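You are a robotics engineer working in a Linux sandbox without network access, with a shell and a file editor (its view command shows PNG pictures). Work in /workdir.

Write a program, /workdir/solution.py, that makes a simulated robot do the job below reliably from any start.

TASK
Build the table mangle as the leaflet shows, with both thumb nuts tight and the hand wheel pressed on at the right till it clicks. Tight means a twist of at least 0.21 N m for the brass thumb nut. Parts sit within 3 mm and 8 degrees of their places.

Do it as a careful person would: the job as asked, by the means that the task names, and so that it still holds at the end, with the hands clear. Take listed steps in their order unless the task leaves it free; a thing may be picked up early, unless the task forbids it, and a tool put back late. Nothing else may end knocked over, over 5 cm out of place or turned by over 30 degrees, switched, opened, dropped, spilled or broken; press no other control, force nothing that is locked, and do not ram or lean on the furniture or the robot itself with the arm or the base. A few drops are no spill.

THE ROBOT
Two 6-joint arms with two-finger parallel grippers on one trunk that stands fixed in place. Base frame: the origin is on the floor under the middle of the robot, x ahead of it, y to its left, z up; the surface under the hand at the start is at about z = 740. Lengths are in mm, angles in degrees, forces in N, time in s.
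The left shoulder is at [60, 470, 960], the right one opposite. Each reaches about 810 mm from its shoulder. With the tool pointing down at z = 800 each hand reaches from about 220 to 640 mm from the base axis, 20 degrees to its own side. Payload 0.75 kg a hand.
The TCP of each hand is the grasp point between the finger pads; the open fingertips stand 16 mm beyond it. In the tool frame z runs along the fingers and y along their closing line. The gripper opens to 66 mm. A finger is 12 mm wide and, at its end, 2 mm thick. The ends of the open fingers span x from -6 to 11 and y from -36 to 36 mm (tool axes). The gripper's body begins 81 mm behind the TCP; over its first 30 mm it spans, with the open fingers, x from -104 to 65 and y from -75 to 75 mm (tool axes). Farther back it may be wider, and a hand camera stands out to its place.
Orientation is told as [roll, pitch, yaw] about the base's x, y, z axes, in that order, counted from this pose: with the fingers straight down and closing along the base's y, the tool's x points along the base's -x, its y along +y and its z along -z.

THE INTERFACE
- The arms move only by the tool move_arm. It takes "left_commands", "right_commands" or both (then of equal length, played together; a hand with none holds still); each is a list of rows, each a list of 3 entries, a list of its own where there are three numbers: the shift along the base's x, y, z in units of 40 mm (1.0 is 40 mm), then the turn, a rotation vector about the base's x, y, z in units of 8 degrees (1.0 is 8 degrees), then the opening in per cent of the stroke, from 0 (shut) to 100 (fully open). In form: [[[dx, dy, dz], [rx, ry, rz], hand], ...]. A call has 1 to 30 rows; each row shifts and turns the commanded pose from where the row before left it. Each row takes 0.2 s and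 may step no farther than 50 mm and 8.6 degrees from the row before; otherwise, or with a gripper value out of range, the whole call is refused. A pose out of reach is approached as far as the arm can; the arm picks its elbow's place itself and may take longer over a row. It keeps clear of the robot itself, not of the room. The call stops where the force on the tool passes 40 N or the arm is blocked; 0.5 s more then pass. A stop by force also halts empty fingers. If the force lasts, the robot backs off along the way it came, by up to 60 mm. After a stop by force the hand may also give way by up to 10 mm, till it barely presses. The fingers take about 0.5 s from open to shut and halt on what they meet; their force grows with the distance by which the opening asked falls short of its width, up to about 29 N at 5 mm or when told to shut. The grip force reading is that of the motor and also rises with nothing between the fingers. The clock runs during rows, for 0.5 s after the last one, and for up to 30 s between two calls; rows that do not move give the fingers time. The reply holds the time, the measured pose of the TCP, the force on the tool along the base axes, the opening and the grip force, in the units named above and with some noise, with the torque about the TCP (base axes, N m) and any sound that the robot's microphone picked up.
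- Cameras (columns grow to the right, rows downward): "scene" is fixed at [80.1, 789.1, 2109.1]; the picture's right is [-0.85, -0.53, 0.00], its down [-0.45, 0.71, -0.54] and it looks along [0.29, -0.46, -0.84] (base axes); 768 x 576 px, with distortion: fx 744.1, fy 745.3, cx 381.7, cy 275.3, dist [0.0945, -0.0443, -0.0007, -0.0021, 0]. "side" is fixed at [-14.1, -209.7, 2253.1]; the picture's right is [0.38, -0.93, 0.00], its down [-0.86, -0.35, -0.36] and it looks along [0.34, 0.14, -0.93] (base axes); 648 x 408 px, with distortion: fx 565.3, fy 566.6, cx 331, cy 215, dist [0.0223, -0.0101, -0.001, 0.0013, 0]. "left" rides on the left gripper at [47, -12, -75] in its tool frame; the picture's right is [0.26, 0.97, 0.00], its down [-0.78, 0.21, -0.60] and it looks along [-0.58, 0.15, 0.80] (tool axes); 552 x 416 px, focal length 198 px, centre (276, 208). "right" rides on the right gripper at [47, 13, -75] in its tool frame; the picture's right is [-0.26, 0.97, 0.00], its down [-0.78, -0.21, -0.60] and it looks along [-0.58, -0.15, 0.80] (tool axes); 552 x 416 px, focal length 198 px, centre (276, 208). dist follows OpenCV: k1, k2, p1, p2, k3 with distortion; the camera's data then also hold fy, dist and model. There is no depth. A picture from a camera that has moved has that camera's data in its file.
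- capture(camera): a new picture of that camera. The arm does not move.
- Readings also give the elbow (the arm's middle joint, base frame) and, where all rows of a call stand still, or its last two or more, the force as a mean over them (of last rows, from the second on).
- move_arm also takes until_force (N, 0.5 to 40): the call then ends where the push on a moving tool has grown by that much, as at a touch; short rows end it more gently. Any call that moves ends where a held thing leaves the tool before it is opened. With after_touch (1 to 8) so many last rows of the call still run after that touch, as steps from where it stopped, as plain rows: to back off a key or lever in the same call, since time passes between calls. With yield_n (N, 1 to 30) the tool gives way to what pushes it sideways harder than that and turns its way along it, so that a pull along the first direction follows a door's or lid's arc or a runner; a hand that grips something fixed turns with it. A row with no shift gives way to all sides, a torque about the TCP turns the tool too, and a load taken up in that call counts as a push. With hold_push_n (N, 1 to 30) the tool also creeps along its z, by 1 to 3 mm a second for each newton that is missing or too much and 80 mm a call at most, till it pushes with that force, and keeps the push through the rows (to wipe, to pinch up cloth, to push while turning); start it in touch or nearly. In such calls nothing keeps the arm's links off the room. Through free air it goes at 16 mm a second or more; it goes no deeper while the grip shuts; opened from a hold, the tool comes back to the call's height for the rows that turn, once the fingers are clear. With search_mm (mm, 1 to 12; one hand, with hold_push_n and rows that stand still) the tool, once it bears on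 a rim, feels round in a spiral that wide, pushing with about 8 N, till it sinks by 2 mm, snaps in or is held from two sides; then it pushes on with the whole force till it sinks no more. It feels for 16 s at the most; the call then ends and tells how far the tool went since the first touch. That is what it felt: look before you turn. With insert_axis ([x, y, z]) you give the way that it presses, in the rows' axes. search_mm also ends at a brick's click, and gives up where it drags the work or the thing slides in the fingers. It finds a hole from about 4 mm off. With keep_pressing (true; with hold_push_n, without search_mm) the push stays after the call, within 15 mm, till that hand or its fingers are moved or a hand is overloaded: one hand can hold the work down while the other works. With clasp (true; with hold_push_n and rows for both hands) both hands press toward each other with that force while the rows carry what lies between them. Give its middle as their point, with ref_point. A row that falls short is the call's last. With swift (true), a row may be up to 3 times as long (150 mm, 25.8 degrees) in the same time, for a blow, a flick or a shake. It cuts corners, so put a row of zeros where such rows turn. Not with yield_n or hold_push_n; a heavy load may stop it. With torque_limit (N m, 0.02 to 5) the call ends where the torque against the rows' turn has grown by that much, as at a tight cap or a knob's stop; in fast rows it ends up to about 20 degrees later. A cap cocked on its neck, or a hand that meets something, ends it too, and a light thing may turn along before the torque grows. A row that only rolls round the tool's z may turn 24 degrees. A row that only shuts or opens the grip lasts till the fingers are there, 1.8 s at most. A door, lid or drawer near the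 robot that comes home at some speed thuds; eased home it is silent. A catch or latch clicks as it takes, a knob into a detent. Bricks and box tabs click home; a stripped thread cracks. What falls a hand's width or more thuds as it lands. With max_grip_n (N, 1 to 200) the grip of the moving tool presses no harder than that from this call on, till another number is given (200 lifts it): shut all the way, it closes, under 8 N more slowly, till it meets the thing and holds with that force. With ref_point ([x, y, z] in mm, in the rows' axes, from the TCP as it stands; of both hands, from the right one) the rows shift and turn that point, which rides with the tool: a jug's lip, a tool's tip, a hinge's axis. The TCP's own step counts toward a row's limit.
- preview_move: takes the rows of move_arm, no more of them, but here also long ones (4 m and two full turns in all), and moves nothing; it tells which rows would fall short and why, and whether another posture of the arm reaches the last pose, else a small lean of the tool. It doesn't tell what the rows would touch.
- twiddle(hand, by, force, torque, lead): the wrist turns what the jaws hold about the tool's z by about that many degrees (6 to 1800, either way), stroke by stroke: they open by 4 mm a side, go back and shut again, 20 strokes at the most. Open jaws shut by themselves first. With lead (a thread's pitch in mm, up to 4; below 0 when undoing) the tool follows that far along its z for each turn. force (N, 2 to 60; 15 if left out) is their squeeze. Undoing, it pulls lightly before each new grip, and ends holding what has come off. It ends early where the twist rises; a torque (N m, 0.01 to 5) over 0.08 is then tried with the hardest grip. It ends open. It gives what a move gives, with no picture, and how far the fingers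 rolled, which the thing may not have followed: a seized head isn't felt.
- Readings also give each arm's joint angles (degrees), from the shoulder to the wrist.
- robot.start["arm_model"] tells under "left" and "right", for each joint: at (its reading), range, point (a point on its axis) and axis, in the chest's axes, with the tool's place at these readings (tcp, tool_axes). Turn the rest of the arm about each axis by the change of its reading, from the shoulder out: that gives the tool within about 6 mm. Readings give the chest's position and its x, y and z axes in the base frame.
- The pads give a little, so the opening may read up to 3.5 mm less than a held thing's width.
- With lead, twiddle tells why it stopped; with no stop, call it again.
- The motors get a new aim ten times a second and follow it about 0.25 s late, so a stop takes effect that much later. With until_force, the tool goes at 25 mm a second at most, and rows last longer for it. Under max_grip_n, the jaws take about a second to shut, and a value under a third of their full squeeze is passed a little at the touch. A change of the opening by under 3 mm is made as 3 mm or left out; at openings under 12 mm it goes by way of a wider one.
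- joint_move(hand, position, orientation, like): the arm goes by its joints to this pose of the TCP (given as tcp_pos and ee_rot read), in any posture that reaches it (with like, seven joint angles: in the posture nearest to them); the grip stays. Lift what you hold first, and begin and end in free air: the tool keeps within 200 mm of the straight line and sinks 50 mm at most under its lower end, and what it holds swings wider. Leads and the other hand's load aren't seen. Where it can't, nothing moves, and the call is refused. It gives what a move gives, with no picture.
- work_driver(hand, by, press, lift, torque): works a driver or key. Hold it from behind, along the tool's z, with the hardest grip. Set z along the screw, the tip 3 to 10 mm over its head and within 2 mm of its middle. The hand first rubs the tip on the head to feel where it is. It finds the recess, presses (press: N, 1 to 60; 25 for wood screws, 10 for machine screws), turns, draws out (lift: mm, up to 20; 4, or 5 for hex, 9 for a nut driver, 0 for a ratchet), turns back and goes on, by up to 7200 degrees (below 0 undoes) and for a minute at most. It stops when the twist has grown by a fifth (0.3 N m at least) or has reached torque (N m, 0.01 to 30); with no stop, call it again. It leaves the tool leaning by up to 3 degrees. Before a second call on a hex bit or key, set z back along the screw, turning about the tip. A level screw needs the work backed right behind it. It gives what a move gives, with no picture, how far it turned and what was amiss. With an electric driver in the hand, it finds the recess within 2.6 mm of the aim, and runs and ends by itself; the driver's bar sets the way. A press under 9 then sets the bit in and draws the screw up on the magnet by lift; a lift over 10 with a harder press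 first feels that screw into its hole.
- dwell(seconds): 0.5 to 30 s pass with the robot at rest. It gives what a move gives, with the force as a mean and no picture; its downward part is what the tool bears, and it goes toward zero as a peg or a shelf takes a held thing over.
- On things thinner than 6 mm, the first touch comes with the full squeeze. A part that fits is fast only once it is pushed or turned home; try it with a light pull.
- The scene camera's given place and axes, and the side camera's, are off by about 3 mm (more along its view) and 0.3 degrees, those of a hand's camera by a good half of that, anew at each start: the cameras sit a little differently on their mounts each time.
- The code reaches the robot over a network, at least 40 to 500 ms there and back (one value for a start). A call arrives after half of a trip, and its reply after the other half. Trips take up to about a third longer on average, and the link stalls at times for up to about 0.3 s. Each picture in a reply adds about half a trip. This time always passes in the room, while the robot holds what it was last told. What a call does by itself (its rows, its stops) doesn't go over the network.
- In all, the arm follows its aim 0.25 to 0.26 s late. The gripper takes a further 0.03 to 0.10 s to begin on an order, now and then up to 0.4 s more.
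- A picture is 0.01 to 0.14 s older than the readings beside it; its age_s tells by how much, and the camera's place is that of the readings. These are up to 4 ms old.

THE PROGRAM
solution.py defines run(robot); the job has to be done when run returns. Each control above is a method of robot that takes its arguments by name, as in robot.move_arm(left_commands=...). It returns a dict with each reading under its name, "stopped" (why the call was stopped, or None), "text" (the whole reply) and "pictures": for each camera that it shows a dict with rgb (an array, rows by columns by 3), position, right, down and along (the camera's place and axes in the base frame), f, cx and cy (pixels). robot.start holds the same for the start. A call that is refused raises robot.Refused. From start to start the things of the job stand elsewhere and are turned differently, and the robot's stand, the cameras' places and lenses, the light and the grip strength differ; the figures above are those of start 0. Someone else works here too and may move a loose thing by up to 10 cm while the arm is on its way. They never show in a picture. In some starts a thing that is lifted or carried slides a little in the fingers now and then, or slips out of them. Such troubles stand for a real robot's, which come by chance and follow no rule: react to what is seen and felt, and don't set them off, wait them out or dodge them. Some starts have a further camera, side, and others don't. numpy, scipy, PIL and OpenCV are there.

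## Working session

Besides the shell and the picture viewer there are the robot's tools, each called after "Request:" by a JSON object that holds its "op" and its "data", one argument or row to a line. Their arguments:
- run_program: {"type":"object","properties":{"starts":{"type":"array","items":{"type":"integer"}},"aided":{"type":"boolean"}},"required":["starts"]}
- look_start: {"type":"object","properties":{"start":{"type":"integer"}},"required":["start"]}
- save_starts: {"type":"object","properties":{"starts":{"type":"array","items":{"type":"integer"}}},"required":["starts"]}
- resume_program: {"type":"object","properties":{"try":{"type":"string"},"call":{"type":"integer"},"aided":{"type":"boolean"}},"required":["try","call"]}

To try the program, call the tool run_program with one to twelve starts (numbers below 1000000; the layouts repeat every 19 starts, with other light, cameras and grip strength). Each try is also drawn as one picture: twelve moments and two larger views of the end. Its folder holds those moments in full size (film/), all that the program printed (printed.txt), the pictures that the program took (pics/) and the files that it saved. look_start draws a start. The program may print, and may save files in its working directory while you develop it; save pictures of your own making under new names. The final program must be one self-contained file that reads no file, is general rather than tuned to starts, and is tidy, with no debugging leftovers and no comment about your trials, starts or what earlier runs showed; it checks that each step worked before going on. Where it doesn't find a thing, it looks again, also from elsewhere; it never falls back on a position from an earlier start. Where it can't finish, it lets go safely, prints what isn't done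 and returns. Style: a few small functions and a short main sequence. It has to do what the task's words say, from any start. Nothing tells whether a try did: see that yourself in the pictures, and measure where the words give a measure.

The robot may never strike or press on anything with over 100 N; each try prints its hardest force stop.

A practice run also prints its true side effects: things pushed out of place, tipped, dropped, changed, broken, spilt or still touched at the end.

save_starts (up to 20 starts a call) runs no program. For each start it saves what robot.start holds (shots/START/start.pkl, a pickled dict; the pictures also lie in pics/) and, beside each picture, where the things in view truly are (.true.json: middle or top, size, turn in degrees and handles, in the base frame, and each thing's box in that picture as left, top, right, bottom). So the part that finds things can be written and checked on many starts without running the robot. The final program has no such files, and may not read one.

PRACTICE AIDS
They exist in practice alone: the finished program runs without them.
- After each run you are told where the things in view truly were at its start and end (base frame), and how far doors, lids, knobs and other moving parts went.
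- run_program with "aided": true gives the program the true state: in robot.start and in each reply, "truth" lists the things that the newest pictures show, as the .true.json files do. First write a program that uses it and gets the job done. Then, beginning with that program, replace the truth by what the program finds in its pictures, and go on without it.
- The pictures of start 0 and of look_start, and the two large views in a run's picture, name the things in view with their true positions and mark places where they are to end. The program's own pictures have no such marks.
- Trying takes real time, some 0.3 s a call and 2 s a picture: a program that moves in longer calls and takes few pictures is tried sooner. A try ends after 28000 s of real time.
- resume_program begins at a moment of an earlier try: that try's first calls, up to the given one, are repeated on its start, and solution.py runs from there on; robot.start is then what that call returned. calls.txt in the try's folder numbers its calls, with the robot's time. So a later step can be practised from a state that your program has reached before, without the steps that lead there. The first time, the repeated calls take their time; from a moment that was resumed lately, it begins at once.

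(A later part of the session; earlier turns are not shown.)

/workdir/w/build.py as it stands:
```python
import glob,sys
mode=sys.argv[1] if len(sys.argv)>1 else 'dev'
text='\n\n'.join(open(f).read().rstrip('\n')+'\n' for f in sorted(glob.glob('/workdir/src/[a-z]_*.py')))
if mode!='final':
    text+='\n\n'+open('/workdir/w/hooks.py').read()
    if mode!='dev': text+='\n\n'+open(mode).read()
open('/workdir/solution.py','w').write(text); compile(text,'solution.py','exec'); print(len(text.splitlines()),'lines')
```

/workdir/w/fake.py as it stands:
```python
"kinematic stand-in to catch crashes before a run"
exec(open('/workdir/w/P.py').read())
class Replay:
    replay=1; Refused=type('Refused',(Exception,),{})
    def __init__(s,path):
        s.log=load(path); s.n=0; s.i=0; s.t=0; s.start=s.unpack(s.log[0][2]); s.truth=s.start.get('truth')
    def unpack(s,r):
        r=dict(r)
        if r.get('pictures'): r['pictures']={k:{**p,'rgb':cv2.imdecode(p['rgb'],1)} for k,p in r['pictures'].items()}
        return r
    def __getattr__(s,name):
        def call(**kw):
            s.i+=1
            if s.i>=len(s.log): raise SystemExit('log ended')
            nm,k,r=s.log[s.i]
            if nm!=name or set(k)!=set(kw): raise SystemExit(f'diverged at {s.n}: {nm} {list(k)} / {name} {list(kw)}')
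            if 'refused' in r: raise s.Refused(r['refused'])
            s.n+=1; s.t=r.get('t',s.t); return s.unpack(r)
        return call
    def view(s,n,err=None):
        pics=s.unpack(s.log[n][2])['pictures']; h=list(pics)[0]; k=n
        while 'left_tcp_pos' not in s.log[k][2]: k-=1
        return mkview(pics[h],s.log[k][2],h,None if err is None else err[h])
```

View /workdir/runs/046_start38/film.png

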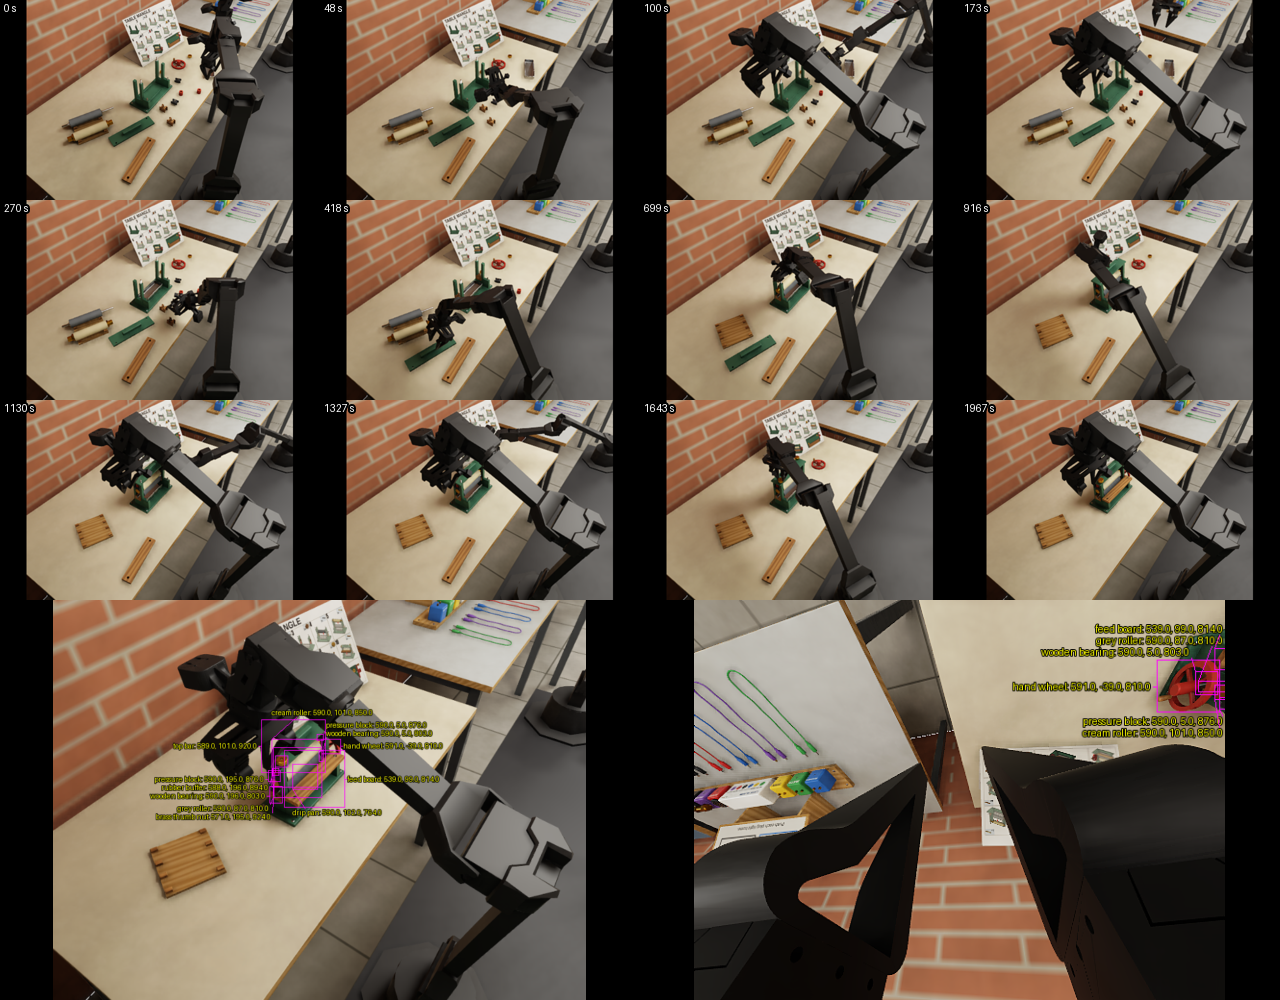

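```bash
cd /workdir; awk '/===== 10/,/stroke/' runs/046_start38/printed.txt | cut -c1-170 | head -50; awk '/===== 12/,/===== 13/' runs/046_start38/printed.txt | grep -v "frame " | cut -c1-150 | tail -52
```

```text
[678 907s] ===== 10 thumb nut -1
[678 907s] take:r c1.3 w27 t42 az57^ L26 z-1
[688 927s] loose thumb nut right 0.64 63 [ 0.1  0.6 -0.9  0.  -0.   6. ] sd [0.1 0.3 0.7 0.4 0.4 4.2]
[689 928s] settle [1.3 1.1 0.5 0.  0.4 0.7]
[690 930s] glide [ 0.3  0.8  0.2 -0.2  0.1  0.3]
[691 930s] loose thumb nut right 0.62 58 [ 0.7  0.7 -0.   0.   0.   0.1] sd [0.1 0.2 0.4 0.2 0.2 1.8]
[693 932s] settle [ 0.9  1.   0.7 -0.2  0.1  0.1]
[694 933s] width 26.9 27 32.7 [ 0.1  0.9  0.5 -0.2  0.1  0.2]
[696 934s] held thumb nut right 0.61 51 [-0.5  0.1  0.3 -0.4 -0.7 -0.3] sd [0.2 0.1 0.4 0.9 1.1 0.9]
[696 934s] put:r c1.1 w27 t43 az30^ L7 z181
[702 942s] held thumb nut right 0.49 41 [ 1.6  1.6  3.6 -0.2  8.4  0.4] sd [0.3 0.1 0.5 1.2 1.5 1.4]
[702 942s] frame  right 0.33 71 [-0.   0.3 -0.8 -0.1  0.1  0.3] sd [0.8 0.8 0.5 0.2 0.2 0.1]
the right arm cannot go that way
[709 950s] lay:r c0.7 w27 t35 az121^ L28 z0
[711 959s] REFUSED joint_move it found no way there; nothing moved [ 38.6  37.1   0.   53.6  14.6  56.4 -86.8]
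[716 969s] held thumb nut right 0.77 65 [-2.  -1.1 -2.6 -0.1 -9.5 -0.4] sd [0.3 0.2 0.4 1.2 1.  1.2]
[718 972s] lay [ 0.5  0.9 -0.7  0.5  0.1  0.1]
[721 976s] take:r c1.3 w27 t48 az-50^ L14 z0
[729 988s] loose thumb nut right 0.74 73 [ 1.3  0.6  0.1  0.  -0.  -2.5] sd [0.4 0.3 0.7 0.4 0.4 3.8]
[730 990s] settle [ 1.4  0.9 -0.1 -0.1 -0.  -0.5]
[731 991s] glide [ 0.8 -0.6 -1.4  0.3  0.  -0.2]
[732 991s] loose thumb nut right 0.68 65 [ 0.3 -0.5 -0.4  0.   0.  -0. ] sd [0.2 0.1 0.4 0.2 0.2 1.8]
[735 994s] settle [ 0.4  1.2  0.1  0.3 -0.3  0.1]
[736 995s] width 26.9 27 33.1 [ 0.3  1.   0.1  0.2 -0.2  0.1]
[738 997s] held thumb nut right 0.68 58 [-0.4  0.7  1.  -0.4 -1.8 -0.2] sd [0.3 0.1 0.4 1.2 1.1 1.2]
[738 997s] put:r c1.0 w27 t50 az60^ L17 z181
[740 1001s] REFUSED joint_move it found no way there; nothing moved [ 34.2  38.8   0.   42.3  32.1  43.  146.5]
[743 1008s] held thumb nut right 0.61 52 [-0.3 -0.  -0.6 -0.  -0.7  0.1] sd [0.3 0.2 0.5 1.2 1.1 1.2]
[743 1008s] frame  right 0.77 161 [ 0.1 -0.   0.2 -0.   0.1 -0.1] sd [0.8 0.8 0.4 0.2 0.2 0.1]
[745 1010s] held thumb nut right 0.65 55 [ 0.2  0.3  0.1 -0.2  0.3  0.1] sd [0.3 0.1 0.4 1.2 1.1 1.2]
[745 1010s] frame  right 0.79 161 [ 0.1 -0.1 -0.2 -0.   0.   0.1] sd [0.7 0.8 0.4 0.2 0.2 0.1]
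[749 1013s] approach [ 0.4  0.8  2.5  0.  -0.4  0.4] [0. 0. 0.]
[753 1017s] approach [-0.7 -0.2 -3.5  0.2 -0.   0.1] [-0.2 -0.5 -1.7]
[754 1018s] slide 8.9 8.2 [-0.2 -0.3  8.9  0.   0.1 -0.1] [-5.9 -4.3 -1.7]
[755 1018s] slide 4.4 5.7 [ 0.  -0.6  4.4 -0.2 -0.1  0.1] [-0.3 -1.4 -0.2]
[756 1019s] slide 2.3 3.2 [-0.1 -0.7  2.3 -0.2  0.1  0. ] [-2.1 -1.  -0.1]
[757 1020s] slide 0.0 0.7 [ 0.6 -0.7  0.  -0.2 -0.1  0.1] [-0.8 -0.9 -0.5]
[758 1020s] held thumb nut right 0.62 52 [ 0.1 -0.3  0.5 -0.1  0.6 -0.1] sd [0.3 0.1 0.4 0.9 1.  0.9]
[758 1020s] frame  right 0.74 166 [ 0.1  0.4 -0.  -0.  -0.1  0. ] sd [0.7 0.7 0.4 0.2 0.2 0.1]
[758 1020s] misfit [0.9 0.4]
[762 1024s] frame  right 0.77 314 [ 0.1  0.2 -0.2  0.  -0.   0.1] sd [0.7 0.7 0.5 0.1 0.1 0.1]
[762 1024s] seat thumb nut right 0.62 61 [ 0.5 -0.5 -1.5 -0.9  0.4 -0.3] sd [0.2 0.5 0.7 1.4 1.4 2.7]
[762 1024s] stroke right -1 22 80.00000000000001
[993 1805s] loose feed board right 0.75 155 [ 0.8 -2.9 -0.2  0.4 -0.5 -0.3] sd [0.2 0.4 0.3 0.2 0.2 0.2]
[993 1805s] settle [ 0.3 -2.1 -0.2  0.3 -0.7 -0.3]
[994 1807s] glide [-0.7  0.4  0.1  0.2  0.1 -0.1]
[995 1807s] loose feed board right 0.65 115 [ 0.5  0.4 -0.2 -0.2 -0.   0.1] sd [0.2 0.4 0.2 0.2 0.2 0.2]
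[996 1808s] settle [-0.4  0.1  0.6 -0.1  0.1 -0. ]
[997 1809s] width 11.3 11.5 33.1 [-0.7 -0.2  0.6 -0.1 -0.4  0. ]
[1003 1816s] held feed board right 0.66 50 [-1.5  0.4  2.  -0.  -0.1  1.2] sd [0.2 0.2 0.2 0.1 0.1 0.2]
[1003 1816s] put:r c3.4 w12 t90 az48^ L4 z76
[1007 1821s] held feed board right 0.72 53 [ 0.7 -0.5 -0.5  0.2 -0.1 -0.1] sd [0.1 0.1 0.1 0.1 0.2 0.2]
[1009 1822s] held feed board right 0.77 56 [-0.2  0.3  0.1 -0.2 -0.   0.2] sd [0.1 0.1 0.1 0.1 0.1 0.2]
[1013 1826s] approach [-1.8  1.  -0.5 -0.2 -0.   0.1] [0. 0. 0.]
[1017 1830s] approach [ 0.  -0.2  0.2 -0.1 -0.1  0.2] [ 1.2 -0.7  0.4]
[1018 1831s] slide 9.3 8.4 [ 0.  -0.2  9.3 -0.1 -0.3 -0.1] [1.  0.8 1.7]
[1019 1832s] slide 6.4 5.9 [-0.3 -0.   6.4 -0.  -0.1 -0.1] [-0.1 -0.2  1. ]
[1020 1832s] slide 4.3 3.4 [-1.1  0.1  4.3  0.1 -0.3  0.1] [-0.5  0.4  0.5]
[1021 1833s] slide 3.7 0.9 [-1.2  0.9  3.7  0.2 -0.3  0.1] [-3.6 -4.2  3.5]
[1022 1834s] slide 3.6 -1.6 [-1.   1.3  3.6  0.5 -0.4  0.1] [-11.7 -14.6   7.5]
[1023 1835s] slide 3.5 -4.1 [-0.8  1.3  3.5  0.8 -0.5  0.1] [-15.8 -18.5  10.8]
[1023 1835s] poke
[1026 1837s] held feed board right 0.77 58 [-0.5  0.3  0.1 -1.   0.2 -0.2] sd [0.1 0.1 0.1 0.1 0.1 0.2]
[1030 1841s] approach [-1.5 -0.2 -0.6 -0.3 -0.2 -0. ] [0. 0. 0.]
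[1034 1844s] approach [ 0.7  0.4 -1.  -0.1  0.1 -0. ] [1.  0.1 0.4]
[1035 1845s] slide 6.0 7.0 [-1.  -0.1  6.  -0.2 -0.1  0.1] [ 1.3  0.3 -0.3]
[1036 1846s] slide 5.2 4.5 [-0.5  0.6  5.2  0.1 -0.3 -0.1] [ 0.1 -1.  -0.1]
[1037 1847s] slide 4.7 2.0 [-0.8  0.9  4.7  0.  -0.4  0. ] [-2.7 -5.5  3.5]
[1038 1848s] slide 4.7 -0.5 [-0.7  1.1  4.7  0.3 -0.7  0. ] [-5.1 -6.7  4.5]
[1039 1848s] slide 4.8 -3.0 [-0.5  1.2  4.8  0.5 -0.9  0. ] [ -9.4 -12.1   6.4]
[1040 1849s] slide 4.8 -5.5 [-0.4  1.5  4.8  0.8 -1.2  0.1] [-15.4 -17.7  10. ]
[1040 1849s] poke
[1043 1852s] held feed board right 0.76 58 [ 0.2  0.2 -0.1 -0.4  0.2 -0.3] sd [0.1 0.1 0.1 0.1 0.1 0.2]
[1047 1855s] approach [-0.1  0.6 -0.3 -0.1 -0.3  0.1] [0. 0. 0.]
[1048 1856s] slide 10.0 8.2 [-0.   0.5 10.   0.  -0.4  0.2] [2.  0.8 0. ]
[1049 1857s] slide 7.6 5.7 [-0.1 -0.1  7.6 -0.  -0.3  0.2] [0.6 0.3 0.7]
[1050 1858s] slide 7.5 3.2 [ 0.1  1.1  7.5 -0.1 -0.7  0.2] [-1.4 -1.   2.6]
[1051 1859s] slide 7.6 0.7 [ 0.6  1.1  7.6  0.1 -1.2 -0.1] [-0.1 -0.4  3.8]
[1052 1859s] slide 7.5 -1.8 [ 0.8  1.1  7.5  0.1 -1.3 -0.1] [-1.8 -1.9  4.4]
[1053 1860s] slide 7.7 -4.3 [ 1.2  2.3  7.7  0.3 -1.5 -0.1] [-1.2 -2.   5.3]
[1054 1861s] slide 7.8 -6.8 [ 1.6  2.8  7.8  0.5 -1.7 -0.1] [-1.8 -2.2  7. ]
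[1055 1862s] slide 7.8 -9.3 [ 2.   3.2  7.8  0.8 -2.1 -0.1] [-1.6 -2.4  8.6]
[1055 1862s] poke
[1058 1864s] held feed board right 0.77 59 [ 0.   0.3 -0.1 -0.   0.1 -0.2] sd [0.1 0.1 0.1 0.1 0.1 0.2]
[1062 1868s] approach [-0.3  0.5  0.1 -0.1 -0.3  0.1] [0. 0. 0.]
[1063 1868s] slide 9.0 8.6 [-0.6  0.5  9.  -0.1 -0.2  0.1] [-0.4  0.3  0.5]
[1064 1869s] slide 7.0 6.1 [ 0.9 -0.6  7.   0.3 -0.  -0.3] [-0.7  0.4 -0.4]
[1065 1870s] slide 3.7 3.6 [-0.5  0.6  3.7 -0.1 -0.3  0.1] [ 0.7  0.6 -0.6]
[1066 1871s] slide 1.0 1.1 [-0.6  0.6  1.   0.   0.1 -0.2] [0.8 1.4 0.1]
[1067 1872s] slide -0.2 -1.4 [-0.5  0.9 -0.2  0.2 -0.1 -0.1] [0.5 1.2 0.1]
[1068 1872s] held feed board right 0.74 55 [ 0.  -0.4  0.   0.3 -0.  -0.2] sd [0.1 0.1 0.1 0.1 0.1 0.2]
[1068 1872s] misfit [1.1 1.2]
[1072 1876s] seat feed board right 0.71 76 [-0.1 -0.8  0.6  0.1 -3.8  0.7] sd [0.7 0.4 0.2 0.2 0.3 0.5]
[1072 1876s] == SNAP 13
[1072 1876s] ===== 13 hand wheel 0
```

```bash
cd /workdir; ls runs/046_start38 | head -60; cat w/buf.py; cat w/S.py; sed -n 695,712p runs/046_start38/calls.txt | cut -c1-200
```

```text
calls.txt
film
film.png
log.pkl
pics
printed.txt
sheet_0.jpg
sheet_1.jpg
sheet_10.jpg
sheet_11.jpg
sheet_12.jpg
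sheet_13.jpg
sheet_2.jpg
sheet_3.jpg
sheet_4.jpg
sheet_5.jpg
sheet_6.jpg
sheet_7.jpg
sheet_8.jpg
sheet_9.jpg
snap_0.pkl
snap_1.pkl
snap_10.pkl
snap_11.pkl
snap_12.pkl
snap_13.pkl
snap_2.pkl
snap_3.pkl
snap_4.pkl
snap_5.pkl
snap_6.pkl
snap_7.pkl
snap_8.pkl
snap_9.pkl
solution.py
exec(open('/workdir/w/S.py').read()); load=lambda p:pickle.load(open(p,'rb')); _f=open('/workdir/w/fake.py').read(); exec(_f[_f.index('class Replay'):])
import re
def at(R,c,n):
    "view of capture number n"
    calls=[e for e in R.log if 'refused' not in e[2]]; h=calls[n][1]['camera']; k=n
    while 'left_tcp_pos' not in calls[k][2]: k-=1
    for a in c.arms.values(): a.read(calls[k][2]); a.drift=np.eye(4)
    return c.arms[h],c.look(c.arms[h],R.unpack(calls[n][2])['pictures'][h])
def reading(R,c,n):
    calls=[e for e in R.log if 'refused' not in e[2]]
    for a in c.arms.values(): a.read(calls[n][2])
if __name__=='__main__':
  D=[]
  for run in ('042_start28','042_start32'):
    R=Replay(f'/workdir/runs/{run}/log.pkl'); txt=open(f'/workdir/runs/{run}/printed.txt').read()
    for k in (7,8):
        c,_=restore(f'/workdir/runs/{run}/snap_{k}.pkl'); part,_,_=step_of(c,k); t=txt[txt.index(f'===== {k} '):txt.index(f'===== {k+1} ')]
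        N=lambda w:[int(x) for x in re.findall(r'\[(\d+) \d+s\] '+w,t)]
        for n in N('loose')[:2]:
            arm,v=at(R,c,n); part.pose=fit_lying(part,part.pose,[v],[],LYING).pose
        reading(R,c,N('width')[0]); T=inv(arm.tool())@part.pose; T[1,3]-=carry(T,np.array([[0,0,14]]))[0,1]
        for n in N('held')[:2]:
            arm,v=at(R,c,n); D.append((v,arm.tool()@T,arm.tool())); print(run,k,n,arm.width)
    del R
  ims=[]
  for sx,sy,sz in [(1,1,1),(1,.92,1),(1.04,.92,1),(1.08,.92,1),(1.04,.92,1.04),(1,.88,1),(1.05,.88,1),(1.05,.88,1.05),(1.1,.88,1),(1.05,.84,1)]:
    S=Shape(0.5,red=[rod(10.9,0,24.4)*[sx,sy,sz]],hole=[rod(4.5,0,24.4)*[sx,sy,sz]])
    F=[Fit(Body(S,P),[v],[],HELD,T@shift(3,0,6),(3,3,2,2)) for v,P,T in D]
    print(sx,sy,sz,np.round([100*f.score for f in F]),np.mean([f.score for f in F]).round(3),np.mean([f.step[:3] for f in F],0),np.std([f.step[:3] for f in F],0))
    if (sx,sy,sz) in((1,1,1),(1.04,.92,1),(1.05,.88,1)): ims+=[draw(v,[f.body],[],size=330,pad=15) for (v,_,_),f in list(zip(D,F))[::2]]
  tile(ims,'/tmp/t.jpg',4)
"load dev build offline; usage: exec, then c,k=restore(path)"
import sys,os,types
os.system('cd /workdir && python w/build.py dev >/dev/null && cp solution.py /tmp/devsol.py')
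exec(compile(open('/tmp/devsol.py').read(),'/tmp/devsol.py','exec'))
ROBOT=types.SimpleNamespace(n=0,t=0)
def step_of(c,k):
    s=steps()[k]; return pick_part(c,s),[(cost,c.frame.pose@np.array(w)) for cost,w in s.ways],c.frame.pose@s.seat
695 934.3 s move_arm
696 934.5 s capture
697 935.9 s joint_move
698 937.9 s joint_move
699 939.0 s joint_move
700 940.4 s joint_move
701 941.8 s joint_move
702 941.9 s capture
703 945.0 s move_arm
704 945.9 s move_arm
705 946.7 s move_arm
706 947.5 s move_arm
707 948.4 s move_arm
708 949.2 s move_arm
709 950.2 s move_arm
710 958.1 s move_arm
711 959.1 s joint_move
712 964.0 s move_arm
```

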